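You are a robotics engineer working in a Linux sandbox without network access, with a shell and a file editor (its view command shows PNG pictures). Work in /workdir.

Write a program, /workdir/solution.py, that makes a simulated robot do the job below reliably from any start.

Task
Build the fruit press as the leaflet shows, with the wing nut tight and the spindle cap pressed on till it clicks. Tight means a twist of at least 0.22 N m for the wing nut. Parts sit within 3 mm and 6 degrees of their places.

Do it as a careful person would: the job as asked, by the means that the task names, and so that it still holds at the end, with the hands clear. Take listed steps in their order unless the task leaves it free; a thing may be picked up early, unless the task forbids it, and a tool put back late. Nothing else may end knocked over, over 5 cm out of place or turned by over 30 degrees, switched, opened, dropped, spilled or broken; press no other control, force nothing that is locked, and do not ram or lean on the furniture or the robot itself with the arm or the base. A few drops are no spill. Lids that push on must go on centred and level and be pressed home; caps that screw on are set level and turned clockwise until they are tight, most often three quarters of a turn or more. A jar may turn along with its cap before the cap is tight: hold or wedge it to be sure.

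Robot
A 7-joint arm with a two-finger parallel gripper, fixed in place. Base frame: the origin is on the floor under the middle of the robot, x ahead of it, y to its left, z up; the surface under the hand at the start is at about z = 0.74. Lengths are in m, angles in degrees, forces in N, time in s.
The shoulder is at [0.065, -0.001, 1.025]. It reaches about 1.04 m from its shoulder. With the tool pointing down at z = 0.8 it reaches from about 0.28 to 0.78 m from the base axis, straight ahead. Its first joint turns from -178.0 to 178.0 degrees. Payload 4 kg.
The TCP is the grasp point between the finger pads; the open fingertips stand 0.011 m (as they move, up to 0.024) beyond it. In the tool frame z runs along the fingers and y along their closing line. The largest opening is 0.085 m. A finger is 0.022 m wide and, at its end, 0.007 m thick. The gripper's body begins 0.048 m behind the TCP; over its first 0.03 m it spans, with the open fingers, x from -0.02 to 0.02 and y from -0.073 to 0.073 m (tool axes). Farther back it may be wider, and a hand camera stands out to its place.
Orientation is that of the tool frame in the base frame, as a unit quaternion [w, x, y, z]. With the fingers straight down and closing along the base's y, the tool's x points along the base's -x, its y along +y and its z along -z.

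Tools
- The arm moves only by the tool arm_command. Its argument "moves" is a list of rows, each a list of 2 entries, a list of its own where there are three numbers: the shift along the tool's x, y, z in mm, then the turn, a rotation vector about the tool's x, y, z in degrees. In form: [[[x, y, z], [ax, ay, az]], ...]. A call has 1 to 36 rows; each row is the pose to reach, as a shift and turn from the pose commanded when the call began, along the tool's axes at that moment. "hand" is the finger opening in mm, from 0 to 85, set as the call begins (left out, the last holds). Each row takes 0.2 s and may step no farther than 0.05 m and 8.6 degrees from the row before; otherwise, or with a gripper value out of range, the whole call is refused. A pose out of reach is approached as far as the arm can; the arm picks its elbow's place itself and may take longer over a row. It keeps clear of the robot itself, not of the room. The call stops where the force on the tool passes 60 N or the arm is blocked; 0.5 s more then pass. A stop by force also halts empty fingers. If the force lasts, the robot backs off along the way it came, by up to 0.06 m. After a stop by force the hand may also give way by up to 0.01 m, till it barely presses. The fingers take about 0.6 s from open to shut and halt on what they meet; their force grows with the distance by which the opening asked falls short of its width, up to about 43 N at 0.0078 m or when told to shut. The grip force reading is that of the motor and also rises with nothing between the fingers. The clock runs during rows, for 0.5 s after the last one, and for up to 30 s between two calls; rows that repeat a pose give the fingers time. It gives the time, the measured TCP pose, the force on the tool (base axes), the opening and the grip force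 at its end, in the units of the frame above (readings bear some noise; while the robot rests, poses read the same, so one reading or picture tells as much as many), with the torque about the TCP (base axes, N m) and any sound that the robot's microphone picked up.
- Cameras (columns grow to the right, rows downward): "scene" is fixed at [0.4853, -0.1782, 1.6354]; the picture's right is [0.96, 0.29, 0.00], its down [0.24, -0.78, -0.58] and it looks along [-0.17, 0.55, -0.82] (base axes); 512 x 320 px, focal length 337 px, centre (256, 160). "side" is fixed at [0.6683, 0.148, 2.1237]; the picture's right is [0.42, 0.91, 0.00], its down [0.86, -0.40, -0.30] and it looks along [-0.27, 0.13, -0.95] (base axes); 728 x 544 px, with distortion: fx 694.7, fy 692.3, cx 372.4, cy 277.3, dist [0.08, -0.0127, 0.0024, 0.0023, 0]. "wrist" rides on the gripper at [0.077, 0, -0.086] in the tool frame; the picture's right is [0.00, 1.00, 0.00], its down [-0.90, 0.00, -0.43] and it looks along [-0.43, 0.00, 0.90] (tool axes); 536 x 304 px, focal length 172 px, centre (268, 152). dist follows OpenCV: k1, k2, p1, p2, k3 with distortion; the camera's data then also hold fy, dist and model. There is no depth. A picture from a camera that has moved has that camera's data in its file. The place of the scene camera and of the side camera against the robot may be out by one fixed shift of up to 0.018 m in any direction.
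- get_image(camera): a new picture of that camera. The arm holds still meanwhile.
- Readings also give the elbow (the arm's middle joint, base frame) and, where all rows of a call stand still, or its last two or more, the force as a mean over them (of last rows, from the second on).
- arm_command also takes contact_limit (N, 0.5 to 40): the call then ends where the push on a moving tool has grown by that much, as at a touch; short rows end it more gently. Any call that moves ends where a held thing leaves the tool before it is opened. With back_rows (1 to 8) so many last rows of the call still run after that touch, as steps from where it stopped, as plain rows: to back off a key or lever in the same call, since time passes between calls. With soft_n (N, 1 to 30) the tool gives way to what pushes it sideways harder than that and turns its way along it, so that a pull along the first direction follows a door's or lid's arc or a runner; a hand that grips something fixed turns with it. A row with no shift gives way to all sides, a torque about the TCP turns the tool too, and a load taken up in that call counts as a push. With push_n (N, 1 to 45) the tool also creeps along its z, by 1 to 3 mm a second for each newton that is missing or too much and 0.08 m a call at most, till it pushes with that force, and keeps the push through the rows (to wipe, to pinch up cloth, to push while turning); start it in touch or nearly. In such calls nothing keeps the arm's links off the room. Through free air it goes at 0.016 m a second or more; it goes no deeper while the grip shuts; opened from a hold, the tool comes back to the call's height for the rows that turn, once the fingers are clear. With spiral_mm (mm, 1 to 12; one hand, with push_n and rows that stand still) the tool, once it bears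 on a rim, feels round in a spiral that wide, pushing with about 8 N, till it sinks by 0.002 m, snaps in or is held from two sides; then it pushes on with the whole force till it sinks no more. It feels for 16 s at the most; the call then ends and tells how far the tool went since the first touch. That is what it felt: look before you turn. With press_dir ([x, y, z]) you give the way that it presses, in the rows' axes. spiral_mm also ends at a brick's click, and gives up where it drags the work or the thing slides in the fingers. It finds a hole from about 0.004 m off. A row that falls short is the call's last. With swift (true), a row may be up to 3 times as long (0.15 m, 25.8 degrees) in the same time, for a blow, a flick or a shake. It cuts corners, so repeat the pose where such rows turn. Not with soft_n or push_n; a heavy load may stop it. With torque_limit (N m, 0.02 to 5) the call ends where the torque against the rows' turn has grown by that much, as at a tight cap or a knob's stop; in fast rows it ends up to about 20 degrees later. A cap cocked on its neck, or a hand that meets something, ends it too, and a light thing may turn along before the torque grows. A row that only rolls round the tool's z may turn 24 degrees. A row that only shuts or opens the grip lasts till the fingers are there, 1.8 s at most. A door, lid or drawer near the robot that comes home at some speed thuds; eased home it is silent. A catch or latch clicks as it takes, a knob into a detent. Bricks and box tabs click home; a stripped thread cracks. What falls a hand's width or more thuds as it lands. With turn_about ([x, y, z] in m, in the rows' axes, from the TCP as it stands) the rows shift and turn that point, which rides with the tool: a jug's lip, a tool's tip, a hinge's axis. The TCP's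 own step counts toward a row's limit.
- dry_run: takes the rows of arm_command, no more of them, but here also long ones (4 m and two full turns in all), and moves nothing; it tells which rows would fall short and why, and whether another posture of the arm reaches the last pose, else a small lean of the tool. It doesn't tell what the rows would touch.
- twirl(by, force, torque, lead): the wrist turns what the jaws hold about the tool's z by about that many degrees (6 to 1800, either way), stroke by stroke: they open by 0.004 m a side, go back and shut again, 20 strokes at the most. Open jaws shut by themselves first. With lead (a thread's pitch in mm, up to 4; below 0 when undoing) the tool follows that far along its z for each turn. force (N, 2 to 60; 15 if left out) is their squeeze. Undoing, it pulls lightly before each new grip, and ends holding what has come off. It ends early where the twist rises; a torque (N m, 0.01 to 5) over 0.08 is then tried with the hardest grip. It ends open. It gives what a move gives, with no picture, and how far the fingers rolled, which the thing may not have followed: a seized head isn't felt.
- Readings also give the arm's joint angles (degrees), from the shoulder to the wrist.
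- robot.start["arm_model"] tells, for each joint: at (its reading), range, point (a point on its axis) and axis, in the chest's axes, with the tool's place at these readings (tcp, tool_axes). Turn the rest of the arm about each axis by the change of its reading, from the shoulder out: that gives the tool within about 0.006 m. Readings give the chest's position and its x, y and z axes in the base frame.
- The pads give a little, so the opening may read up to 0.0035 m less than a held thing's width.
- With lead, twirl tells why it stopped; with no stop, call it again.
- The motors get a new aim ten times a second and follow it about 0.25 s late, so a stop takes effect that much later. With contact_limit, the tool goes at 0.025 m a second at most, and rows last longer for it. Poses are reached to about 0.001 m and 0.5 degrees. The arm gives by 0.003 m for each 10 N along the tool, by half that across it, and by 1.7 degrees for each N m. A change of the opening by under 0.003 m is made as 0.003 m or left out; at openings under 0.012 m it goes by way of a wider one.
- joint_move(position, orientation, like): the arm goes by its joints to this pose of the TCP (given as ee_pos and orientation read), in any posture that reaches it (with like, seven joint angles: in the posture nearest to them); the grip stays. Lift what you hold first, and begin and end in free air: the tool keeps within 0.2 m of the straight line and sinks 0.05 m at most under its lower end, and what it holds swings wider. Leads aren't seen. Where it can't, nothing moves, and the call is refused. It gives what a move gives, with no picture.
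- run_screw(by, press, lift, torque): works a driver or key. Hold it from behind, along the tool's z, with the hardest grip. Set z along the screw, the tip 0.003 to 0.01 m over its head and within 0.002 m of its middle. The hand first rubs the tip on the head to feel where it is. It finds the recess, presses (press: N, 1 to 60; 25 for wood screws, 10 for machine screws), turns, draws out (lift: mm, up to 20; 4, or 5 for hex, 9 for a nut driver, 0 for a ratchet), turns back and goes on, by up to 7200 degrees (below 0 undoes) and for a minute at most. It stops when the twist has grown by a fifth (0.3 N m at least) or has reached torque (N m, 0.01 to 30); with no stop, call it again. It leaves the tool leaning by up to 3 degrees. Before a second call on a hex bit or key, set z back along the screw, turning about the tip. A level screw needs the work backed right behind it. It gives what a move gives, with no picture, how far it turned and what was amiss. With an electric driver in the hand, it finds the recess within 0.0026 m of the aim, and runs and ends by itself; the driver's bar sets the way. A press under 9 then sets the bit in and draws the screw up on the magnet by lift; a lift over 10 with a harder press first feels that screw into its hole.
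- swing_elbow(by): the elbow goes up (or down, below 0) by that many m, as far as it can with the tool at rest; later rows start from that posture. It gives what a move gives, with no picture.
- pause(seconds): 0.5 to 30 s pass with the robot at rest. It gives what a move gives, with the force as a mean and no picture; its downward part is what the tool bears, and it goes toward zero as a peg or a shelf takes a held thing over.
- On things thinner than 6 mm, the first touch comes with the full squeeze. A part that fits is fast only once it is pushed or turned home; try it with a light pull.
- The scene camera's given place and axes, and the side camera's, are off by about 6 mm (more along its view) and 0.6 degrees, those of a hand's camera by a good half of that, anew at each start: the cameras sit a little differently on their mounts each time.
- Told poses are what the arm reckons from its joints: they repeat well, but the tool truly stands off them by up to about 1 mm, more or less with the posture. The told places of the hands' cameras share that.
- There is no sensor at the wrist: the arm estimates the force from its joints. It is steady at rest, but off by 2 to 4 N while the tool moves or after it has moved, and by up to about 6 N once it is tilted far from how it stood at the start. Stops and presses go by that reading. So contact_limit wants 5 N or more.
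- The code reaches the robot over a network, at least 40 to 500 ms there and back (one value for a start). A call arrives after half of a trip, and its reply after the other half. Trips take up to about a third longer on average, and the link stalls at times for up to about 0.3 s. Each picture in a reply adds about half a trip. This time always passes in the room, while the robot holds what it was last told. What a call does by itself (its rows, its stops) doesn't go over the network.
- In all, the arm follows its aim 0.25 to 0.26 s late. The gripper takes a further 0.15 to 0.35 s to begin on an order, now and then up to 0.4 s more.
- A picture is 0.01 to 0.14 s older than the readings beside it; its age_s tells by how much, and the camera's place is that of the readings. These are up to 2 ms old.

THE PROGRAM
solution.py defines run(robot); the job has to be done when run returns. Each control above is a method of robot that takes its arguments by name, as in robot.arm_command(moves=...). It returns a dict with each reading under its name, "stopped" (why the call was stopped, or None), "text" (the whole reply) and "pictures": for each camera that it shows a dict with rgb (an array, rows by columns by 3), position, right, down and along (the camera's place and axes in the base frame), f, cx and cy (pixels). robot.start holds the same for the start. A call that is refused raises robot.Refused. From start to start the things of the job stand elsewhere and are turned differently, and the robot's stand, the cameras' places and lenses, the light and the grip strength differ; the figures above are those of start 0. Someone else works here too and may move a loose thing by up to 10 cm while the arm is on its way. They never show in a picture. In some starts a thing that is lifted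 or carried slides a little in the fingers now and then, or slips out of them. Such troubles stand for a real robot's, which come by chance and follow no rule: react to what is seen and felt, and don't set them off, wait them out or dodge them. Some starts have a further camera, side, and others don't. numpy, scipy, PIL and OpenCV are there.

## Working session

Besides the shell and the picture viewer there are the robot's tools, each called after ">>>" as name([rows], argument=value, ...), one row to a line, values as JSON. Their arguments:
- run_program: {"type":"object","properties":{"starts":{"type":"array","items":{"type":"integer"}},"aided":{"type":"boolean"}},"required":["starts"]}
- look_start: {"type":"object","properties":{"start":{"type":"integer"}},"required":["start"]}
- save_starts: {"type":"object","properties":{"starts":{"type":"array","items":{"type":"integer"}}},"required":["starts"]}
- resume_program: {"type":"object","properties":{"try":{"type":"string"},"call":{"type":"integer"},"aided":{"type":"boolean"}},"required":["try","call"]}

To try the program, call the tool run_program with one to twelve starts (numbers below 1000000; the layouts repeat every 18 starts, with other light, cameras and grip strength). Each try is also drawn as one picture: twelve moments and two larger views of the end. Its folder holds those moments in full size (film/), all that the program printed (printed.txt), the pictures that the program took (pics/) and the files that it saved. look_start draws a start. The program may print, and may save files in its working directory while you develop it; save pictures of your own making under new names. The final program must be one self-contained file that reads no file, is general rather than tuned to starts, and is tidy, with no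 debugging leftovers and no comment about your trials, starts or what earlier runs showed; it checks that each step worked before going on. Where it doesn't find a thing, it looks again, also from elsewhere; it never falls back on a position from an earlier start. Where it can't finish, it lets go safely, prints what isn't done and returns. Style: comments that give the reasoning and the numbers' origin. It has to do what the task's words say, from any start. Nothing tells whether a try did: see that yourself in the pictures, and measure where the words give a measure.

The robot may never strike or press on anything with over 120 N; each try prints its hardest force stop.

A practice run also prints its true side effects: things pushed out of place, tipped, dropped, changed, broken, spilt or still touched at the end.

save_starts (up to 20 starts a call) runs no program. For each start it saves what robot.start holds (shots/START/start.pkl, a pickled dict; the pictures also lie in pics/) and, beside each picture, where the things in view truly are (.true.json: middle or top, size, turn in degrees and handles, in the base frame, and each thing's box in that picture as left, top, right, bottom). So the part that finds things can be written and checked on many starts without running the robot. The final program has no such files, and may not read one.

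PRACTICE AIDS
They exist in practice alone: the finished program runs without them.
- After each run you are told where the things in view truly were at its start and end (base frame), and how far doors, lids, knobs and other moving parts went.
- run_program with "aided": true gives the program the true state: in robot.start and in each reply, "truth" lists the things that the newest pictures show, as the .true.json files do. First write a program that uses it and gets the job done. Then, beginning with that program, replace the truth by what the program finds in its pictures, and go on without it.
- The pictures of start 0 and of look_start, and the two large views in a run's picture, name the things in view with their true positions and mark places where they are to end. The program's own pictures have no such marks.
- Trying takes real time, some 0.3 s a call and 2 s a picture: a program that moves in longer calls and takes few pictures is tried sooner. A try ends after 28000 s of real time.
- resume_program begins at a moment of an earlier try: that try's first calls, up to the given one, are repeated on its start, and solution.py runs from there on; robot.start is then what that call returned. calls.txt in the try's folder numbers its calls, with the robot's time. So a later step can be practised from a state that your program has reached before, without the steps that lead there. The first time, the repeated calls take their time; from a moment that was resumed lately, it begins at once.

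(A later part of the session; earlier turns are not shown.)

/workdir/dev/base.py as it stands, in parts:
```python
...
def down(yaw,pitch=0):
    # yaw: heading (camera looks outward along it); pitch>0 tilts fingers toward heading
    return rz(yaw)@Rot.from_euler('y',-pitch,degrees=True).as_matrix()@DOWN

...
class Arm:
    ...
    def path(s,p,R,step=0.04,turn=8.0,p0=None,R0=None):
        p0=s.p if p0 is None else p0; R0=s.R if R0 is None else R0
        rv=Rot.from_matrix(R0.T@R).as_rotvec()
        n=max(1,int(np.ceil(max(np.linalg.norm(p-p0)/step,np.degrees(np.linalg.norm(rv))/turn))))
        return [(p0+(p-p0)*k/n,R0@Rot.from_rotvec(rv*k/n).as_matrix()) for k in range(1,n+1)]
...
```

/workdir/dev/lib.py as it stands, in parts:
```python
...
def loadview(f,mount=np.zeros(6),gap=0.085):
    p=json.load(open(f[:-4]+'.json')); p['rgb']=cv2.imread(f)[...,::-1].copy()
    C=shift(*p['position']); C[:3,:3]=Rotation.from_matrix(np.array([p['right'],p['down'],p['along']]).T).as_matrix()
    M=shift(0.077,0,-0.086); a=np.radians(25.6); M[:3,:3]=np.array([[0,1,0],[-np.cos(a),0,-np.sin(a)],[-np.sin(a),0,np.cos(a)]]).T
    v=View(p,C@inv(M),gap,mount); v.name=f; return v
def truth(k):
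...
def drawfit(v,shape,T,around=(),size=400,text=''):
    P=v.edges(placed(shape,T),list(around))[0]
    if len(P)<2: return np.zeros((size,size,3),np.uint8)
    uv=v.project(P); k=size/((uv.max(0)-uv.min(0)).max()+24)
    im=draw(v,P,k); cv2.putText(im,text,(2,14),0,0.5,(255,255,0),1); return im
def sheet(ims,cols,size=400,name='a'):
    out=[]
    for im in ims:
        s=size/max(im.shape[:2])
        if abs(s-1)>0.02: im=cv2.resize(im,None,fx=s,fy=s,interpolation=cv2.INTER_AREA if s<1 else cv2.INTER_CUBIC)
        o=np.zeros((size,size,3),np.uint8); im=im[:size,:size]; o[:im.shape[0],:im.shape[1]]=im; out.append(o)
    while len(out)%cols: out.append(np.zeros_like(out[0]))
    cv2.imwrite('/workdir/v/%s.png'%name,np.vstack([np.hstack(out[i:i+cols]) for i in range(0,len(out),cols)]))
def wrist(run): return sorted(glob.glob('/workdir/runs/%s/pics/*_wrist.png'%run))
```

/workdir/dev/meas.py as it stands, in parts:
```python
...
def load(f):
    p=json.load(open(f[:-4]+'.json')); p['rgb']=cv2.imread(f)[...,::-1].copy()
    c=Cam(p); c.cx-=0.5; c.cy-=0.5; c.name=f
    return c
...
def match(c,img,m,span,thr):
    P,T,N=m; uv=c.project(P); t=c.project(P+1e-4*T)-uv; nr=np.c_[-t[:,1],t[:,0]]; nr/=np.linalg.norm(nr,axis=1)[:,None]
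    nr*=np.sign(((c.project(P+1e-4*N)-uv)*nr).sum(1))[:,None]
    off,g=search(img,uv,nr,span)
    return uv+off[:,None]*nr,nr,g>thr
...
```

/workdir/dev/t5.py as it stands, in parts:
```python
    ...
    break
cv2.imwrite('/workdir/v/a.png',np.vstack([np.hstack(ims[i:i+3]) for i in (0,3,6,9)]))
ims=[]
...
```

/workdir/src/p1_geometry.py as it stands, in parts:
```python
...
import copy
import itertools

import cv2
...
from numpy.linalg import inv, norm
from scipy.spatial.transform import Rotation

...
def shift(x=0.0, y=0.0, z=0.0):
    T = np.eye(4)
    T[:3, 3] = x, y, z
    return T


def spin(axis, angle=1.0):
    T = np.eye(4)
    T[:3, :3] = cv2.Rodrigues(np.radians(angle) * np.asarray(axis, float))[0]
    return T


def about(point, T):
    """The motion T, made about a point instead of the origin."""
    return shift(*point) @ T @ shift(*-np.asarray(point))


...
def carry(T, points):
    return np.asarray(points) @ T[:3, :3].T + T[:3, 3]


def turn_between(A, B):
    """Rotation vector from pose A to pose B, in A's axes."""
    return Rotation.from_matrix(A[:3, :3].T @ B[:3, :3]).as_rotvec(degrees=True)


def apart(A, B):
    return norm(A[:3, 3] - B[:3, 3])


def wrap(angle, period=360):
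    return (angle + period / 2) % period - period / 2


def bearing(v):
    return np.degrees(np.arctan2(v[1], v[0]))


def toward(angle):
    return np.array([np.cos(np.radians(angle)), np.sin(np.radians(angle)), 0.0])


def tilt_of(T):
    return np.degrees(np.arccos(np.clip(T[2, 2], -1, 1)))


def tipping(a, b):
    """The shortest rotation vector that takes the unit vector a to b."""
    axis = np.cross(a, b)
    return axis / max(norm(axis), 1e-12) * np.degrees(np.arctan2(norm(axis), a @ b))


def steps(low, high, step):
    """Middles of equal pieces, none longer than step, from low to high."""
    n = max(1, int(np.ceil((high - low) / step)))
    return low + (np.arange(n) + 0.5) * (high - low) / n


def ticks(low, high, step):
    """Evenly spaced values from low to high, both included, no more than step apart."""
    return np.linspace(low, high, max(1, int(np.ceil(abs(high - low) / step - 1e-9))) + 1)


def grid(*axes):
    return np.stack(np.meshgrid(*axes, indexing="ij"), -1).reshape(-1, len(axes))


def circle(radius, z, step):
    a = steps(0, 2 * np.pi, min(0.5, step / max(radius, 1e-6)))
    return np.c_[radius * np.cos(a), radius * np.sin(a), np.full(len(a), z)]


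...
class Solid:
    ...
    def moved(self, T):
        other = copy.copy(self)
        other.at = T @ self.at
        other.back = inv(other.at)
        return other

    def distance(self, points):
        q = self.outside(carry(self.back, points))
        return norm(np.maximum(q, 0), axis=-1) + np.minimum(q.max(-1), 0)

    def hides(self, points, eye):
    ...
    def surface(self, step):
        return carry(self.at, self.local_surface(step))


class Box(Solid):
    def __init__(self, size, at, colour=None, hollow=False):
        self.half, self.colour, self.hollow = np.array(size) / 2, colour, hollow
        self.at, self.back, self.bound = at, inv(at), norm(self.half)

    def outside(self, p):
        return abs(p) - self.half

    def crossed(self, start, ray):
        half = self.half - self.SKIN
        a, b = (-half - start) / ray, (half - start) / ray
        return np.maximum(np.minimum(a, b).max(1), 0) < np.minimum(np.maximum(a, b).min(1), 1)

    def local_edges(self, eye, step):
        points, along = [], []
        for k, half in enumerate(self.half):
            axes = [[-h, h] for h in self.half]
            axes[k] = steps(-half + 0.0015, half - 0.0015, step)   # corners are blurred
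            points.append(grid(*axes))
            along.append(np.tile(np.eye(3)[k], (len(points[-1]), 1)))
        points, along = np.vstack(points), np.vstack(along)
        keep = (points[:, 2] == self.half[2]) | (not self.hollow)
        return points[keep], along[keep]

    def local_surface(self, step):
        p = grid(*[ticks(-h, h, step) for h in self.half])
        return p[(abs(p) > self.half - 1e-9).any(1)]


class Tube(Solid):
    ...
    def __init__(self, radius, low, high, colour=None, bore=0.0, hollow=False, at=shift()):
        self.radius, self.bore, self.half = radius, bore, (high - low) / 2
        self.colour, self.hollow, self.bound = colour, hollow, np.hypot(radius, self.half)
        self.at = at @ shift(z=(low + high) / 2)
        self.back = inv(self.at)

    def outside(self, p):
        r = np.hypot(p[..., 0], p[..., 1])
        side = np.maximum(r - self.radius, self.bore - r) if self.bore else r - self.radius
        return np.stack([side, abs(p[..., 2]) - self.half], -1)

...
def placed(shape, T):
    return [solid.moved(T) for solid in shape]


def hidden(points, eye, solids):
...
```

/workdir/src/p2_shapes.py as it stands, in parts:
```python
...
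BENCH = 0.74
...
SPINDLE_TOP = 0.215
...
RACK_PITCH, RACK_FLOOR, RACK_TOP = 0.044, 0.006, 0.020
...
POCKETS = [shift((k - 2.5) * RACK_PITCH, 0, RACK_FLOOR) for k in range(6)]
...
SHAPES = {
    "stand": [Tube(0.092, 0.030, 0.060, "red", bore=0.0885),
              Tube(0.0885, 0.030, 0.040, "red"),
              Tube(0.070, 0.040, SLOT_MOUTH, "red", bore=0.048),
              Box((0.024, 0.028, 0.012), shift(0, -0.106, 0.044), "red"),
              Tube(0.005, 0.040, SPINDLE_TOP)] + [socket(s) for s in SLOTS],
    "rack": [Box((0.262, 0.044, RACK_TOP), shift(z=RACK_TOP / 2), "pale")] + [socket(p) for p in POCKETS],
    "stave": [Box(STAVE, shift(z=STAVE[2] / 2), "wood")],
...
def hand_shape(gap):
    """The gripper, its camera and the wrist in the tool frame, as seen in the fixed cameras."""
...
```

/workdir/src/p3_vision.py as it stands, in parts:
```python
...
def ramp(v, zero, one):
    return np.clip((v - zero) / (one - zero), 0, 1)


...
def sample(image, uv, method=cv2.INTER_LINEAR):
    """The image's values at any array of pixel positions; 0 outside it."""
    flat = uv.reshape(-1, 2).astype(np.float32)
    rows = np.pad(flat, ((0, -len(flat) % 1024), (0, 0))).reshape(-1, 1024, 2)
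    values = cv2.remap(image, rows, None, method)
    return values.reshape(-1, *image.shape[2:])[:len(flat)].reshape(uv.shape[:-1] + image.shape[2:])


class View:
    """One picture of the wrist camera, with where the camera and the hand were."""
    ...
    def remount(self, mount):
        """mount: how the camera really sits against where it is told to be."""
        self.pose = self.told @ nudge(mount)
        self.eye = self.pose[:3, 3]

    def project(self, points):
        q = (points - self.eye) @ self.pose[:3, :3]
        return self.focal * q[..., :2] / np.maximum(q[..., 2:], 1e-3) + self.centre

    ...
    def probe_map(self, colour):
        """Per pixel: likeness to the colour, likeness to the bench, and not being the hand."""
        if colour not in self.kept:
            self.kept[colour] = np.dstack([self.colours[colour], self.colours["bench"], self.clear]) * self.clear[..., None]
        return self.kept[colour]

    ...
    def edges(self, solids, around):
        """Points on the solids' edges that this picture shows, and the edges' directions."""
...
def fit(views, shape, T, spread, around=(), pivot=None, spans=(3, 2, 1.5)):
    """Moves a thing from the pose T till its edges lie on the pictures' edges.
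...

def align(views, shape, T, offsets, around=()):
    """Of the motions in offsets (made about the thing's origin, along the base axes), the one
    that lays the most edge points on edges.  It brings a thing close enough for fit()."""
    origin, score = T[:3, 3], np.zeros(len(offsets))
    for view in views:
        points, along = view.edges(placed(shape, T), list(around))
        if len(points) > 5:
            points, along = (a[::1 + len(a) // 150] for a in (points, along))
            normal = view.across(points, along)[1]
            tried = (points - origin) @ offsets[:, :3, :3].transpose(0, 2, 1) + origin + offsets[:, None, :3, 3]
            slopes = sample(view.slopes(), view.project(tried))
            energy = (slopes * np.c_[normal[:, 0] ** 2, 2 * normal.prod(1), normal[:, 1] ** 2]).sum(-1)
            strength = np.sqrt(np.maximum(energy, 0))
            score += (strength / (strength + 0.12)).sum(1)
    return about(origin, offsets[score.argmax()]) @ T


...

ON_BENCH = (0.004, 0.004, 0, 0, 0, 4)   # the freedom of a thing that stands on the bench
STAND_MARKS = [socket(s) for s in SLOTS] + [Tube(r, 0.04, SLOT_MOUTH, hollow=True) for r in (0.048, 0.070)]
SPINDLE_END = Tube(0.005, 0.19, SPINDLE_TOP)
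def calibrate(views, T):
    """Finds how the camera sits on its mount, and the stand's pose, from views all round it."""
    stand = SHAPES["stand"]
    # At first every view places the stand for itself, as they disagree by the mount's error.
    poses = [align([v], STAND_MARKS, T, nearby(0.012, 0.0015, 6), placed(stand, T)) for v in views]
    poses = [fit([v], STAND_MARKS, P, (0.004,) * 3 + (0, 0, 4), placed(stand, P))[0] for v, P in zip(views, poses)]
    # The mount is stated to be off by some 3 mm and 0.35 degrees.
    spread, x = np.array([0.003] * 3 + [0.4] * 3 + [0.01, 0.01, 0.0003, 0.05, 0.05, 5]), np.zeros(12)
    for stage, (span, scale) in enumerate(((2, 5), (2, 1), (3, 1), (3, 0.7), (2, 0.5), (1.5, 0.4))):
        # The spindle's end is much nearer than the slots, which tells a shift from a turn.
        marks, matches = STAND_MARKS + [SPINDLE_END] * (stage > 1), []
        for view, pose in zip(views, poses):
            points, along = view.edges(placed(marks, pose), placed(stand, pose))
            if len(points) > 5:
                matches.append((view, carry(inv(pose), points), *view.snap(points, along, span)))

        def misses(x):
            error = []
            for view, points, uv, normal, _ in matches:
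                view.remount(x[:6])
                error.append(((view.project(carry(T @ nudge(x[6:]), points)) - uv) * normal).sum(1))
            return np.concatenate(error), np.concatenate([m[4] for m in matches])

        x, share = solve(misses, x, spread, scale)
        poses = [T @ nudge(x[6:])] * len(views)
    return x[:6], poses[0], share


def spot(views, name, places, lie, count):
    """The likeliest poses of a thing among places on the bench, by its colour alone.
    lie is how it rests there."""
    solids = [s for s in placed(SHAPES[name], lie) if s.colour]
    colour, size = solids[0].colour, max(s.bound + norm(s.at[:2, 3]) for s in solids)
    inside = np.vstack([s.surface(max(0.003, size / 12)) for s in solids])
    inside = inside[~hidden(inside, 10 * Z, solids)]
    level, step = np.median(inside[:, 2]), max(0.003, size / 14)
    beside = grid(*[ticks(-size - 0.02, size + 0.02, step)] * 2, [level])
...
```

```bash
cd /workdir/src && python3 - <<'EOF'
import re
s=open('p2_shapes.py').read()
s=s.replace('Box((0.262, 0.044, RACK_TOP)','Box((0.264, 0.050, RACK_TOP)')
s=s.replace('''    "rack": [''','''    "leaflet": [Box((0.330, 0.416, 0.004), shift(z=0.147) @ spin(Y, -60), "pale")],
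    "rack": [''')
open('p2_shapes.py','w').write(s)

s=open('p3_vision.py').read()
a=s.index('def align('); b=s.index('ON_BENCH =')
s=s[:a]+'''def align(views, shape, T, tries, around=()):
    """Of the poses in tries, all near T, the one that lays the most edge points on edges.
    It brings a thing close enough for fit()."""
    score = np.zeros(len(tries))
    for view in views:
        points, along = view.edges(placed(shape, T), list(around))
        if len(points) > 5:
            points, along = (a[::1 + len(a) // 150] for a in (points, along))
            normal = view.across(points, along)[1]
            tried = carry(inv(T), points) @ tries[:, :3, :3].transpose(0, 2, 1) + tries[:, None, :3, 3]
            slopes = sample(view.slopes(), view.project(tried))
            energy = (slopes * np.c_[normal[:, 0] ** 2, 2 * normal.prod(1), normal[:, 1] ** 2]).sum(-1)
            strength = np.sqrt(np.maximum(energy, 0))
            score += (strength / (strength + 0.12)).sum(1)
    return tries[score.argmax()] if score.any() else T


def nearby(T, reach, turn=0.0, plane=shift(), pivot=None):
    """Poses round T: shifts up to reach in the xy plane of the frame plane, with turns up to
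    turn about its z through the point pivot."""
    pivot = T[:3, 3] if pivot is None else pivot
    shifts = grid(*[np.linspace(-reach, reach, 13)] * 2) @ plane[:3, :2].T
    tries = np.array([about(pivot, spin(plane[:3, 2], a)) @ T for a in np.linspace(-turn, turn, 13 if turn else 1)])
    tries = np.repeat(tries[:, None], len(shifts), 1)
    tries[..., :3, 3] += shifts
    return tries.reshape(-1, 4, 4)


'''+s[b:]
s=s.replace("nearby(0.012, 0.0015, 6)","nearby(T, 0.010, 6)")
a=s.index('def spot(')
s=s[:a]+'''def is_round(shape, T):
    return all(isinstance(s, Tube) for s in shape if s.colour) and tilt_of(T) % 179 < 1


def spot(views, shape, places, lie, count, turns=None):
    """The likeliest poses of a thing among places on the bench, by its colour alone.
    lie is how it rests there."""
    solids = [s for s in placed(shape, lie) if s.colour]
    colour, size = solids[0].colour, max(s.bound + norm(s.at[:2, 3]) for s in solids)
    step = max(0.003, size / 14)
    inside = np.vstack([s.surface(step) for s in solids])
    inside = inside[~hidden(inside, 10 * Z, solids)]
    beside = grid(*[ticks(-size - 0.02, size + 0.02, step)] * 2)
    away, nearest = KDTree(inside[:, :2]).query(beside)
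    beside = np.c_[beside, inside[nearest, 2]][abs(away - 0.004 - step) < 0.001 + step / 2]
    inside, beside = (p[np.random.default_rng(0).permutation(len(p))[:60]] for p in (inside, beside))

    def score(places, angle, n):
        total, weights = np.zeros(len(places)), np.zeros(len(places))
        for view in views:
            on, off = (sample(view.probe_map(colour), view.project(carry(spin(Z, angle), p[:n]) + places[:, None])).mean(1)
                       for p in (inside, beside))
            sight = view.eye - places
            weight = ramp(on[:, 2], 0.3, 0.9) * (sight[:, 2] / norm(sight, axis=1)) ** 4   # steep views hide least
            on, off = on / (on[:, 2:] + 1e-6), off / (off[:, 2:] + 1e-6)
            total += weight * (on[:, 0] * (0.6 + 0.4 * off[:, 1]) - 0.7 * off[:, 0])
            weights += weight
        return total / (weights + 0.03)

    if turns is None and not is_round(shape, lie):
        turns = steps(0, 360 if tilt_of(lie) > 1 else 180, np.degrees(0.007 / size))
        middles = places + np.median(inside[:, 2]) * Z
        places = places[np.max([sample(cv2.blur(v.colours[colour], (5, 5)), v.project(middles)) for v in views], 0) > 0.15]
    turns = np.array([0.0] if turns is None else turns)
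    if not len(places):
        return []
    # A few probes at every place first, then all of them where those look promising.
    rough = np.max([score(places, a, 12) for a in turns[::3]], 0)
    places = places[np.argsort(-rough)[:1000]]
    scores = np.array([score(places, a, 60) for a in turns])
    angles, scores, found = turns[scores.argmax(0)], scores.max(0), []
    while len(found) < count and scores.max() > 0.1:
        best = scores.argmax()
        found.append(shift(*places[best]) @ spin(Z, angles[best]) @ lie)
        scores[norm(places - places[best], axis=1) < 0.01 + 0.6 * norm(inside[:, :2], axis=1).max()] = 0
    return found


def likeness(views, shape, T, around=()):
    """How well a thing's outline holds its colour in and leaves it out beside, up to 1."""
    solids = placed(shape, T)
    coloured = [s for s in solids if s.colour]
    skin, tally = np.vstack([s.surface(0.01) for s in coloured]), np.zeros((2, 3))
    before = list(around) + [s for s in solids if not s.colour and s.at[2, 3] > skin[:, 2].max()]
    for view in views:
        uv = view.project(skin)
        low, high = np.maximum(uv.min(0) - 8, 0), np.minimum(uv.max(0) + 8, view.rgb.shape[1::-1])
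        if (high - low < 10).any():
            continue
        axes = [np.arange(a, b, 1 + (high - low).max() // 90) for a, b in zip(low, high)]
        uv, size = grid(*axes), [len(a) for a in axes]
        rays, depths = view.rays(uv), norm(skin - view.eye, axis=1)
        rays /= norm(rays, axis=1)[:, None]
        mask = hidden(view.eye + rays * (depths.max() + 0.001), view.eye, coloured).reshape(size).astype(np.uint8)
        inside = cv2.erode(mask, np.ones((2, 2))).ravel() > 0
        beside = (cv2.dilate(mask, np.ones((9, 9))) > cv2.dilate(mask, np.ones((3, 3)))).ravel()
        values = sample(view.probe_map(coloured[0].colour), uv)
        values[hidden(view.eye + rays * depths.mean(), view.eye, before)] = 0
        tally += values[inside].sum(0), values[beside].sum(0)
    (on, _, seen), (off, bench, near) = tally
    return on / (seen + 10) * (0.7 + 0.3 * bench / (near + 10)) - off / (near + 10)


def settle(views, shape, T, around=(), reach=0.006):
    """Refines the rough pose of a thing on the bench.  Gives the pose and a score: the mean of
    how well its edges and its colours match."""
    size = max(s.bound + norm(s.at[:2, 3]) for s in shape)
    turn = 0 if is_round(shape, T) else min(15, np.degrees(4 * reach / size))
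    T = align(views, shape, T, nearby(T, reach, turn), around)
    T, share = fit(views, shape, T, (0.004, 0.004, 0, 0, 0, 4 * bool(turn)), around)
    return T, (share + likeness(views, shape, T, around)) / 2


def find_spout(views, T, around=()):
    """The stand's slots repeat every 30 degrees; its spout tells which way round it is."""
    tray, spout = SHAPES["stand"][:3], SHAPES["stand"][3:4]
    return max((T @ spin(Z, 30 * k) for k in range(12)), key=lambda P: likeness(views, spout, P, placed(tray, P) + list(around)))
'''
s=s.replace('''ON_BENCH = (0.004, 0.004, 0, 0, 0, 4)   # the freedom of a thing that stands on the bench
''','')
open('p3_vision.py','w').write(s)
s=open('p1_geometry.py').read()
s=s.replace("from scipy.spatial.transform","from scipy.optimize import linear_sum_assignment\nfrom scipy.spatial import KDTree\nfrom scipy.spatial.transform").replace("import itertools\n","import functools\n")
open('p1_geometry.py','w').write(s)
EOF
cat > p4_arm.py <<'EOF'
# ------------------------------------------------------------------------------------------ arm

class Slipped(Exception):
    """The held thing has left the fingers."""


class Stuck(Exception):
    """This attempt at a step cannot go on."""


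UPPER_ARM, FOREARM, WRIST_TO_TCP = 0.4208, 0.3143, 0.3095   # from robot.start["arm_model"]
STRETCH, BEND, ROLL = 0.727, 113, 160   # a little inside the limits: 0.735 m, 117 and 175 degrees


def hand_at(point, heading, pitch=0.0):
    """A pose with the fingers down.  The camera looks toward heading; with pitch the fingers tip
    that way too, and the camera comes lower."""
    return shift(*point) @ spin(Z, heading) @ spin(Y, 180 - pitch)


def heading_and_lean(T):
    lean = tipping(-Z, T[:3, 2])
    return bearing(-(spin(lean, -1) @ T)[:3, 0]), lean


def raised(T, rise):
    return shift(z=rise) @ T


def straight(A, B, step=0.04, turn=8.0):
    """Poses from A (left out) to B, evenly spaced."""
    roll = turn_between(A, B)
    n = max(1, int(np.ceil(max(apart(A, B) / step, norm(roll) / turn))))
    return [shift(*(B - A)[:3, 3] * k / n) @ A @ spin(roll, k / n) for k in range(1, n + 1)]


def thinned(start, path, step=0.045, turn=8.2):
    """As few of a path's closely spaced poses as the limits of a row (0.05 m, 8.6 degrees) allow."""
    rows = [start]
    for here, then in zip(path, path[1:] + [None]):
        if then is None or apart(rows[-1], then) > step or norm(turn_between(rows[-1], then)) > turn:
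            rows += straight(rows[-1], here, step, turn)
    return rows[1:]


class Arm:
    """Sends poses to the robot, and knows what it can reach."""

    def __init__(self, robot):
        self.robot, self.mount, self.heard = robot, np.zeros(6), ""
        model = robot.start["arm_model"]
        self.shoulder = np.add(robot.start["chest position"], model["point"][0][:2] + model["point"][1][2:])
        self.read(robot.start)
        self.aim = self.pose

    def read(self, reply):
        self.pose = shift(*reply["ee_pos"])
        self.pose[:3, :3] = Rotation.from_quat(np.roll(reply["orientation"], -1)).as_matrix()
        self.gap, self.roll = reply["finger_gap"], reply["joint angles"][6]
        self.force, self.torque = np.array(reply["ft_force"]), np.array(reply["ft_torque"])
        self.elbow = np.array(reply["elbow"])
        self.heard += "".join(line for line in reply["text"].splitlines() if line.startswith("heard"))

    def posture(self, T):
        """With the elbow up: the distance from shoulder to wrist, and the last two joints' angles."""
        span = T[:3, 3] - WRIST_TO_TCP * T[:3, 2] - self.shoulder
        stretch = norm(span)
        along = span / stretch
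        up = Z - along[2] * along
        cos = np.clip((stretch ** 2 + FOREARM ** 2 - UPPER_ARM ** 2) / (2 * stretch * FOREARM), -1, 1)
        forearm = (cos * along - np.sqrt(1 - cos ** 2) * up / norm(up)) @ T[:3, :3]
        return stretch, np.degrees(np.arccos(forearm[2])), bearing(forearm)

    def in_reach(self, T, pivot=None):
        """T, with the fingers tipped outward about pivot as far as the arm needs to get there."""
        pivot = T[:3, 3] if pivot is None else pivot
        axis, lean, leaning = np.cross(toward(self.azimuth(T)), Z), 0.0, T
        while lean < 60:
            stretch, bend, _ = self.posture(leaning)
            lack = max((stretch - STRETCH) / 0.006, (bend - BEND) / 3)   # no more than the degrees needed
            if lack <= 0:
                break
            lean += lack + 0.1
            leaning = about(pivot, spin(axis, lean)) @ T
        return leaning

    def azimuth(self, T):
        return bearing(T[:3, 3] - self.shoulder)

    def across(self, A, B):
        """Closely spaced poses from A, near which the hand is, to B.  The hand turns whichever
        way round keeps the last joint off its stops."""
        (first, lean_a), (last, lean_b) = heading_and_lean(A), heading_and_lean(B)
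        turn = self.posture(self.in_reach(B))[2] - self.roll + self.azimuth(B) - self.azimuth(A)
        turn += wrap(last - first - turn)
        n = 1 + int(max(apart(A, B) / 0.014, (abs(turn) + norm(lean_b - lean_a)) / 4))
        return [self.in_reach(shift(*(A + (B - A) * s)[:3, 3]) @ spin(lean_a + (lean_b - lean_a) * s)
                              @ hand_at((0, 0, 0), first + turn * s)) for s in np.arange(1, n + 1) / n]

    def send(self, poses, opening=None, **limits):
        """Runs through the poses.  Tells whether something stopped the hand on the way."""
        if opening is not None:
            limits["hand"] = min(85.0, 1000 * opening)
        for k in range(0, len(poses), 36):
            rows = poses[k:k + 36]
            reply = self.robot.arm_command(
                moves=[[(1000 * (inv(self.aim) @ P)[:3, 3]).tolist(), turn_between(self.aim, P).tolist()] for P in rows], **limits)
            self.read(reply)
            # Rows count from the pose last commanded, which a stop sets to where the hand got.
            cut_short = reply["stopped"] or "out of reach" in reply["text"]
            self.aim = self.pose if cut_short else rows[-1]
            if "left the tool" in (reply["stopped"] or ""):
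                raise Slipped
            if reply["stopped"]:
                return True
            if cut_short and poses[k + 36:]:
                return self.send(straight(self.aim, poses[k + 36]) + poses[k + 37:], **limits)
        return False

    def line(self, T, step=0.04, **limits):
        return self.send(straight(self.aim, T, step), **limits)

    def set_fingers(self, opening):
        self.send([self.aim], opening)

    def rest(self):
        """In free air, later moves count from where the hand really is."""
        self.aim = self.pose

    def look(self):
        reply = self.robot.get_image(camera="wrist")
        return View(reply["pictures"]["wrist"], self.pose, self.gap, self.mount)


EOF
cat > p5_bench.py <<'EOF'
# ---------------------------------------------------------------------------- what stands where

class Thing:
    """Something seen.  One that sits in a rack or on the stand moves with that."""

    def __init__(self, name, pose):
        self.name, self.shape = name, SHAPES[name]
        self.put(pose)

    def put(self, pose, on=None):
        self.on, self.local = on, pose if on is None else inv(on.pose) @ pose

    @property
    def pose(self):
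        return self.local if self.on is None else self.on.pose @ self.local


@functools.cache
def hand_points(gap_mm):
    """Points on the fingers' ends, and points on the rest of the hand."""
    solids = hand_shape(gap_mm / 1000)
    ends = [solids[k] for k in (0, 1, 6, 7)]
    return (np.vstack([s.surface(0.003) for s in ends]),
            np.vstack([s.surface(0.016 if s.bound > 0.1 else 0.008) for s in solids if s not in ends]))


def clearance(points, solids, enough=0.02):
    """The least distance of the points from the bench and the solids, if less than enough."""
    low, high = points.min(0), points.max(0)
    least = min(enough, low[2] - BENCH)
    for solid in solids:
        if not solid.hollow and (solid.low < high + least).all() and (solid.high > low - least).all():
            near = points[((points > solid.low - least) & (points < solid.high + least)).all(1)]
            if len(near):
                least = min(least, solid.distance(near).min())
        if least <= 0:
            break
    return least


class Bench:
    """Knows what stands where, keeps that up to date, and moves the hand round it."""

    FOUND = 0.5   # things score 0.55 or more, look-alikes under 0.45

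    def __init__(self, arm):
        self.arm, self.things, self.held, self.stand = arm, [], None, None

    def named(self, name):
        return [t for t in self.things if t.name == name]

    def solids(self, *but):
        return [s for t in self.things if t not in but and t is not self.held
                for s in placed(t.shape, t.pose) if not s.hollow]

    # Moving

    def move(self, goal, opening=None):
        """Up, across at the lowest height that clears everything by 18 mm, and down to goal."""
        arm, solids = self.arm, self.solids()
        points = [p for gap in {arm.gap, opening or arm.gap} for p in hand_points(round(1000 * gap))]
        if self.held:
            points += [s.surface(0.005) for s in placed(self.held.shape, self.held.local)]
        points, start = np.vstack(points), arm.aim
        for height in np.arange(min(max(start[2, 3], goal[2, 3]), 1.2), 1.22, 0.015):
            up, over = (raised(P, max(0, height - P[2, 3])) for P in (start, goal))
            crossing = arm.across(up, over)
            if all(clearance(carry(P, points), solids) > 0.018 for P in crossing):
                break
        rows = [start]
        for leg in (straight(start, up, 0.01), crossing, straight(over, goal, 0.01)):
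            leg = [arm.in_reach(P) for P in leg]
            if len(leg) > 1 or apart(rows[-1], leg[0]) + norm(turn_between(rows[-1], leg[0])) > 0.001:
                rows += thinned(rows[-1], leg) + leg[-1:]   # the repeat keeps the arm from cutting the corner
        if arm.send(rows[1:] or rows, opening):
            raise Stuck("the arm ran into something")

    def look_from(self, eye, heading):
        """A picture of the bench below the point eye."""
        T = hand_at((0, 0, 0), heading, -8)
        self.move(shift(*(eye - carry(T, (0.077, 0, -0.086)))) @ T, 0.085)
        return self.arm.look()

    # Finding

    def sweep(self, radius=0.6):
        """Pictures of all the bench within reach.  They are widest across the camera's heading."""
        azimuths = [5, 27, 49, 71, 93][::1 if bearing(self.arm.pose[:3, 3]) < 49 else -1]
        return [self.look_from(radius * toward(a) + 1.11 * Z, a - 90) for a in azimuths]

    def places(self, step, near=None, within=0.0, but=None):
        """Places on the bench that nothing known covers."""
        places = grid(ticks(-0.3, 1.0, step), ticks(-0.3, 1.0, step), [BENCH])
        places = places[(abs(norm(places[:, :2], axis=1) - 0.65) < 0.35) & (abs(bearing(places.T) - 50) < 65)]
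        if near is not None:
            places = places[norm((places - near)[:, :2], axis=1) < within]
        return places[~hidden(places + 0.001 * Z, 100 * Z, self.solids(but))]

    def search(self, name, views, places, but=None, turns=None):
        """The best pose for such a thing among the places, or None if none is good enough."""
        shape, around = SHAPES[name], self.solids(but)
        found = [settle(views, shape, T, around, 0.012 if name == "leaflet" else 0.006)
                 for T in spot(views, shape, places, shift(), 3, turns)]
        T, score = max(found, key=lambda f: f[1], default=(None, 0))
        if score < self.FOUND:
            return None
        return find_spout(views, T, around) if name == "stand" else T

    def add(self, name, views, places, turns=None):
        """Enters a new thing.  If the views don't show it, more are taken, nearer and farther out."""
        for radius in (None, 0.5, 0.7):
            if radius:
                views += self.sweep(radius)
            T = self.search(name, views, places, turns=turns)
            if T is not None:
                self.things.append(Thing(name, T))
                return self.things[-1]
        raise Stuck(f"the {name} is nowhere to be seen")

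    def look_round_stand(self, rolls):
        """Pictures from just over the spindle, with the last joint at these angles."""
        point = self.stand.pose[:3, 3] + (SPINDLE_TOP + 0.035) * Z
        views = []
        for roll in sorted(rolls, reverse=self.arm.roll > 0):
            self.move(hand_at(point, roll - 180 + self.arm.azimuth(self.stand.pose)), 0.085)
            views.append(self.arm.look())
        return views

    def survey(self):
        """Finds everything, and how the camera sits on its mount."""
        for _ in range(3):
            self.things, views = [], self.sweep()
            self.stand = self.add("stand", views, self.places(0.004), turns=[0])
            facing = bearing(self.stand.pose[:3, 3])
            self.add("leaflet", views, self.places(0.012, self.stand.pose[:3, 3] + 0.3 * toward(facing), 0.25),
                     turns=facing + ticks(-36, 36, 2))
            views += self.look_round_stand((135, 45, -45, -135))
            near = [v for v in views if norm((v.eye - self.stand.pose[:3, 3])[:2]) < 0.35]
            self.arm.mount, T, share = calibrate(near, self.stand.pose)
            if share > 0.75:   # 0.95 is usual
                break
        else:
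            raise Stuck("the pictures of the stand don't agree")
        self.stand.put(T)
        for view in views:
            view.remount(self.arm.mount)
        # Big things first: they hide the small ones, and rule out look-alikes.
        for name in ("hoop", "rack", "rack", "disc", "plate", "block", "nut", "cap", "collar"):
            thing = self.add(name, views, self.places(0.004))
            for pocket in POCKETS if name == "rack" else ():
                self.things.append(Thing("stave", shift()))
                self.things[-1].put(thing.pose @ pocket, on=thing)

    def follow(self, thing, view):
        """Refits a thing that should be about where it was.  Tells whether it is."""
        around = self.solids(thing)
        if self.held:
            around += placed(self.held.shape, view.tool @ self.held.local)
        if thing.on is None:
            T, score = settle([view], thing.shape, thing.pose, around, 0.004)
        else:
            T, score = fit([view], thing.shape, thing.pose, (0.001, 0.001, 0.001, 1, 1, 2), around)
        if score > self.FOUND:
            thing.put(T, thing.on)
        return score > self.FOUND

    def find_again(self, thing):
        """Looks for a thing that is not where it was: first round that place, then everywhere."""
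        was, views = thing.pose[:3, 3], []
        self.things.remove(thing)
        try:
            riders = [t for t in self.things if t.on is thing]
            self.things = [t for t in self.things if t not in riders]
            azimuth, radius = bearing(was), np.clip(norm(was[:2]), 0.45, 0.68)
            for radius, within in ((radius, 0.16), (0.6, 2), (0.5, 2), (0.7, 2)):
                self.things += [thing] + riders
                views += (self.sweep(radius) if views else
                          [self.look_from(radius * toward(azimuth + a) + 1.07 * Z, azimuth + a - 90) for a in (-12, 0)])
                self.things = [t for t in self.things if t is not thing and t not in riders]
                T = self.search(thing.name, views, self.places(0.004, was, within))
                if T is not None:
                    return thing.put(T)
        finally:
            self.things += [thing] + riders
        raise Stuck(f"the {thing.name} is nowhere to be seen")


EOF
python3 - <<'EOF'
s=open('/workdir/src/p1_geometry.py').read()
s=s.replace('''        other = copy.copy(self)
        other.at = T @ self.at
        other.back = inv(other.at)
        return other
''','''        other = copy.copy(self)
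        other.set(T @ self.at)
        return other

    def set(self, at):
        self.at, self.back = at, inv(at)
        extent = abs(at[:3, :3]) @ self.corner
        self.low, self.high, self.bound = at[:3, 3] - extent, at[:3, 3] + extent, norm(self.corner[self.FIRST:])
''')
s=s.replace('''class Box(Solid):
    def __init__(self, size, at, colour=None, hollow=False):
        self.half, self.colour, self.hollow = np.array(size) / 2, colour, hollow
        self.at, self.back, self.bound = at, inv(at), norm(self.half)
''','''class Box(Solid):
    def __init__(self, size, at, colour=None, hollow=False):
        self.half = self.corner = np.array(size) / 2
        self.colour, self.hollow, self.bound = colour, hollow, norm(self.half)
        self.set(at)
''')
s=s.replace('''        self.low, self.high, self.bound = at[:3, 3] - extent, at[:3, 3] + extent, norm(self.corner[self.FIRST:])''','''        self.low, self.high = at[:3, 3] - extent, at[:3, 3] + extent''')
s=s.replace('''        self.at = at @ shift(z=(low + high) / 2)
        self.back = inv(self.at)
''','''        self.corner = np.array([radius, radius, self.half])
        self.set(at @ shift(z=(low + high) / 2))
''')
open('/workdir/src/p1_geometry.py','w').write(s)
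EOF
cd ../dev && cat > t2.py <<'EOF'
from lib import *
class FakeArm: pass
cal=pickle.load(open('cal.pkl','rb'))
ims=[]
_settle=settle
def settle(*a,**k):
    r=_settle(*a,**k); sc.append(round(float(r[1]),2)); return r
import lib; lib.settle=settle
for k in map(int,sys.argv[1:]):
    vs=[loadview(f) for f in wrist('015_start%d'%k)[1:10]]; tr=truth(k)
    b=Bench(None); b.arm=FakeArm(); it=iter([vs[:5],vs[5:]]); b.sweep=lambda r=0.6:next(it); b.look_round_stand=lambda r:next(it)
    sc=[]; t=time.time()
    _add=b.add
    def add(*a,**kw):
        sc.clear(); t=time.time(); x=_add(*a,**kw); n=x.name
        print('  ',n.ljust(8),round(time.time()-t,1),sc,np.round(x.pose[:2,3],3),round(bearing(x.pose[:,0])),(np.round(1e3*(x.pose[:2,3]-tr[n][0][:2,3]),1).tolist(),round(bearing(tr[n][0][:,0]))) if n in tr else ''); return x
    b.add=add
    b.survey(); print(k,time.time()-t,'stave err',max(min(apart(s.pose,T) for s in b.named('stave')) for T in tr['stave']))
    for x in b.things:
        if x.name in('leaflet','rack'): v=min(vs,key=lambda v:norm(v.project(x.pose[:3,3])-[268,90])); ims.append(drawfit(v,x.shape,x.pose,size=300,text=x.name))
sheet(ims,6,300)
EOF
python3 t2.py 1 2 4 5 7 11
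```

```text
   stand    0.9 [0.63, 0.17, 0.1] [0.381 0.504] -146 ([3.9, 0.3], -147)
   leaflet  3.8 [0.39, 0.34, 0.31, 0.54, 0.2, 0.21] [0.607 0.68 ] 51 Traceback (most recent call last):
  File "/workdir/dev/t2.py", line 18, in <module>
    b.survey(); print(k,time.time()-t,'stave err',max(min(apart(s.pose,T) for s in b.named('stave')) for T in tr['stave']))
    ~~~~~~~~^^
  File "/workdir/src/p5_bench.py", line 137, in survey
    views += self.look_round_stand((135, 45, -45, -135))
             ~~~~~~~~~~~~~~~~~~~~~^^^^^^^^^^^^^^^^^^^^^^
  File "/workdir/dev/t2.py", line 11, in <lambda>
    b=Bench(None); b.arm=FakeArm(); it=iter([vs[:5],vs[5:]]); b.sweep=lambda r=0.6:next(it); b.look_round_stand=lambda r:next(it)
                                                                                                                         ~~~~^^^^
StopIteration
```

```bash
cd /workdir/dev && cat > t7.py <<'EOF'
from lib import *
cal=pickle.load(open('cal.pkl','rb')); ims=[]
for k in (1,2,4,5,7,11):
    m,S=cal[k]
    vs=[loadview(f,m) for f in wrist('015_start%d'%k)[1:10]]
    b=Bench(None); b.things=[Thing('stand',S)]; facing=bearing(S[:3,3]); sh=SHAPES['leaflet']
    for V in (vs[:5],vs):
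        t=time.time(); c=spot(V,sh,b.places(0.012,S[:3,3]+0.3*toward(facing),0.25),shift(),1,facing+ticks(-36,36,2))
        T,sc=settle(V,sh,c[0],b.solids(),0.012); print(k,round(time.time()-t,1),c[0][:2,3],round(bearing(c[0][:,0])),T[:2,3],round(bearing(T[:,0]),1),round(sc,2),round(likeness(V,sh,T,b.solids()),2))
    for v in (vs[2],vs[5],vs[7]):
        im=v.rgb[...,::-1].copy()
        for u,w in v.project(v.edges(placed(sh,T),[])[0]): cv2.circle(im,(int(u),int(w)),1,(0,255,0),-1)
        ims.append(im)
cv2.imwrite('/workdir/v/a.png',np.vstack([np.hstack(ims[i:i+3]) for i in (0,3,6)]))
EOF
python3 t7.py
```

```text
1 1.2 [0.6661 0.6422] 49 [0.6651 0.6317] 49.8 0.4 0.27
1 2.4 [0.6064 0.6661] 57 [0.6077 0.6803] 49.8 0.74 0.65
2 1.0 [0.5349 0.6183] 86 [0.5459 0.6137] 96.3 0.16 0.1
2 1.8 [0.6064 0.6899] 58 [0.6201 0.7025] 47.4 0.5 0.41
4 1.0 [0.6183 0.6899] 42 [0.6094 0.6812] 43.2 0.46 0.37
4 2.0 [0.6303 0.6183] 38 [0.6374 0.6057] 29.9 0.32 0.34
5 0.8 [0.5349 0.6303] 40 [0.5369 0.6181] 51.1 0.28 0.26
5 1.5 [0.7138 0.6303] 46 [0.7065 0.6268] 46.7 0.78 0.7
7 1.1 [0.5945 0.6661] 40 [0.6103 0.6809] 47.1 0.49 0.38
7 1.9 [0.678  0.6303] 48 [0.6729 0.6229] 47.0 0.48 0.33
11 0.8 [0.3798 0.7018] 94 [0.3736 0.7105] 92.5 0.25 0.12
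11 1.5 [0.5229 0.7734] 48 [0.51   0.7807] 47.9 0.74 0.73
```

View /workdir/v/a.png

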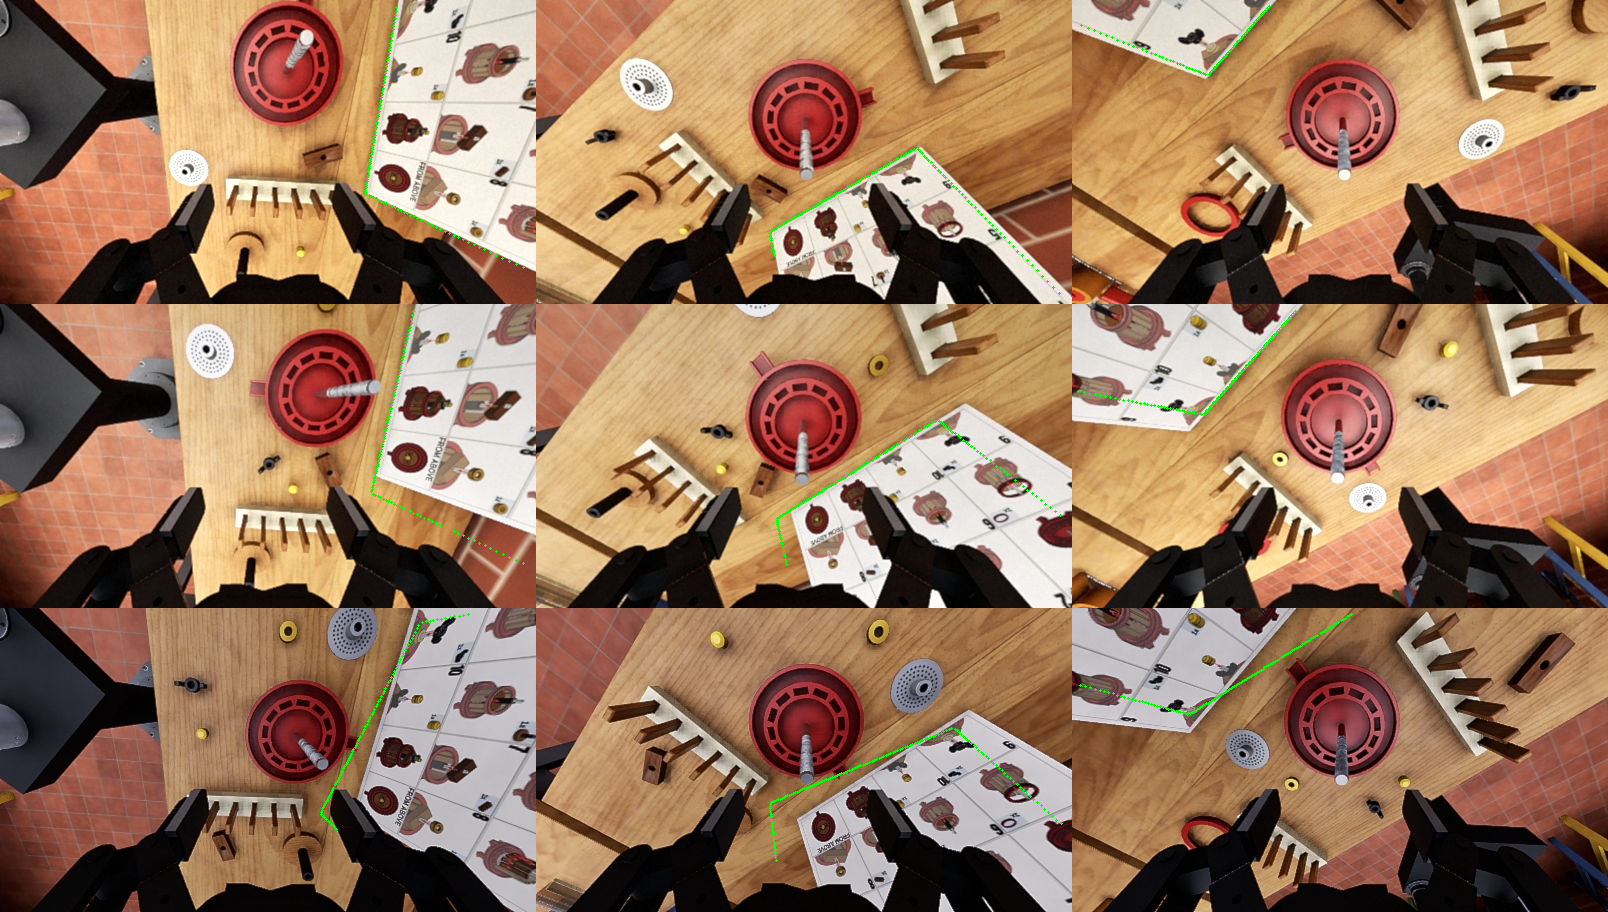

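```bash
cd /workdir/src && python3 - <<'EOF'
s=open('p3_vision.py').read()
s=s.rstrip()+'''


def find_leaflet(views, places, turns):
    """The leaflet is too big to be seen whole.  Gives the pose in which the most of its outline
    is white just inside and not white just outside."""
    face = SHAPES["leaflet"][0]
    rim = grid(ticks(-1, 0.2, 0.15), ticks(-1, 1, 0.15), [0])
    rim = rim[(abs(rim) > 0.99).any(1)]
    inner, outer = (carry(face.at, rim * (face.half + margin)) for margin in (-0.01, 0.01))
    scores = np.zeros((len(turns), len(places)))
    for row, angle in zip(scores, turns):
        for view in views:
            on, off = (sample(view.probe_map("pale"), view.project(carry(spin(Z, angle), p) + places[:, None])) for p in (inner, outer))
            row += ((on[..., 0] - off[..., 0]) * on[..., 2] * off[..., 2]).sum(1)
    turn, place = np.unravel_index(scores.argmax(), scores.shape)
    return shift(*places[place]) @ spin(Z, turns[turn])


'''
open('p3_vision.py','w').write(s)
s=open('p5_bench.py').read()
s=s.replace('''            facing = bearing(self.stand.pose[:3, 3])
            self.add("leaflet", views, self.places(0.012, self.stand.pose[:3, 3] + 0.3 * toward(facing), 0.25),
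                     turns=facing + ticks(-36, 36, 2))
''','')
s=s.replace('''        # Big things first''','''        facing = bearing(T[:3, 3])   # the leaflet stands behind the stand and faces the robot
        places = self.places(0.012, T[:3, 3] + 0.3 * toward(facing), 0.22)
        self.things.append(Thing("leaflet", find_leaflet(views, places, facing + ticks(-30, 30, 3))))
        # Big things first''')
s=s.replace('''settle(views, shape, T, around, 0.012 if name == "leaflet" else 0.006)
                 for T in''','''settle(views, shape, T, around) for T in''')
open('p5_bench.py','w').write(s)
EOF
cd ../dev; python3 t2.py 1 2 4 5 7 11
```

```text
   stand    0.9 [0.63, 0.17, 0.1] [0.381 0.504] -146 ([3.9, 0.3], -147)
   hoop     1.0 [0.73, 0.12, 0.14] [0.05  0.777] 0 ([-1.1, 0.5], 52)
   rack     6.3 [0.62, 0.61, 0.36] [0.57  0.342] 45 
   rack     6.2 [0.61, 0.36, 0.1] [0.161 0.63 ] 46 
   disc     1.2 [0.89, 0.26, 0.21] [0.387 0.211] 0 ([0.2, -0.4], 68)
   plate    0.9 [0.28, 0.6, 0.28] [0.64  0.152] 0 ([0.1, 0.0], -100)
   block    3.7 [0.73, 0.28, 0.26] [0.562 0.46 ] 67 ([0.0, 0.1], 67)
   nut      3.2 [0.24, 0.61, 0.31] [0.506 0.115] 124 
   cap      0.8 [0.42, 0.75, 0.22] [0.746 0.257] 0 
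   collar   0.8 [0.63, 0.21, 0.16] [0.015 0.63 ] 0 ([0.7, -0.6], 130)
1 27.102586030960083 stave err 0.0008448490109091401
   stand    0.9 [0.74, 0.12, 0.18] [0.442 0.527] -46 ([-2.5, 0.1], -46)
   hoop     1.0 [0.74, 0.1, 0.17] [0.079 0.731] 0 ([-1.0, -0.5], 110)
   rack     6.3 [0.63, 0.62, 0.27] [0.229 0.64 ] 45 
   rack     6.1 [0.62, 0.27, 0.21] [0.639 0.312] 44 
   disc     1.0 [0.88, 0.01, 0.23] [0.258 0.429] 0 ([-0.6, -0.0], 148)Traceback (most recent call last):
  File "/workdir/dev/t2.py", line 18, in <module>
    b.survey(); print(k,time.time()-t,'stave err',max(min(apart(s.pose,T) for s in b.named('stave')) for T in tr['stave']))
    ~~~~~~~~^^
  File "/workdir/src/p5_bench.py", line 148, in survey
    thing = self.add(name, views, self.places(0.004))
  File "/workdir/dev/t2.py", line 15, in add
    sc.clear(); t=time.time(); x=_add(*a,**kw); n=x.name
                                 ~~~~^^^^^^^^^
  File "/workdir/src/p5_bench.py", line 112, in add
    views += self.sweep(radius)
             ~~~~~~~~~~^^^^^^^^
  File "/workdir/dev/t2.py", line 11, in <lambda>
    b=Bench(None); b.arm=FakeArm(); it=iter([vs[:5],vs[5:]]); b.sweep=lambda r=0.6:next(it); b.look_round_stand=lambda r:next(it)
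                                                                                   ~~~~^^^^
StopIteration
```

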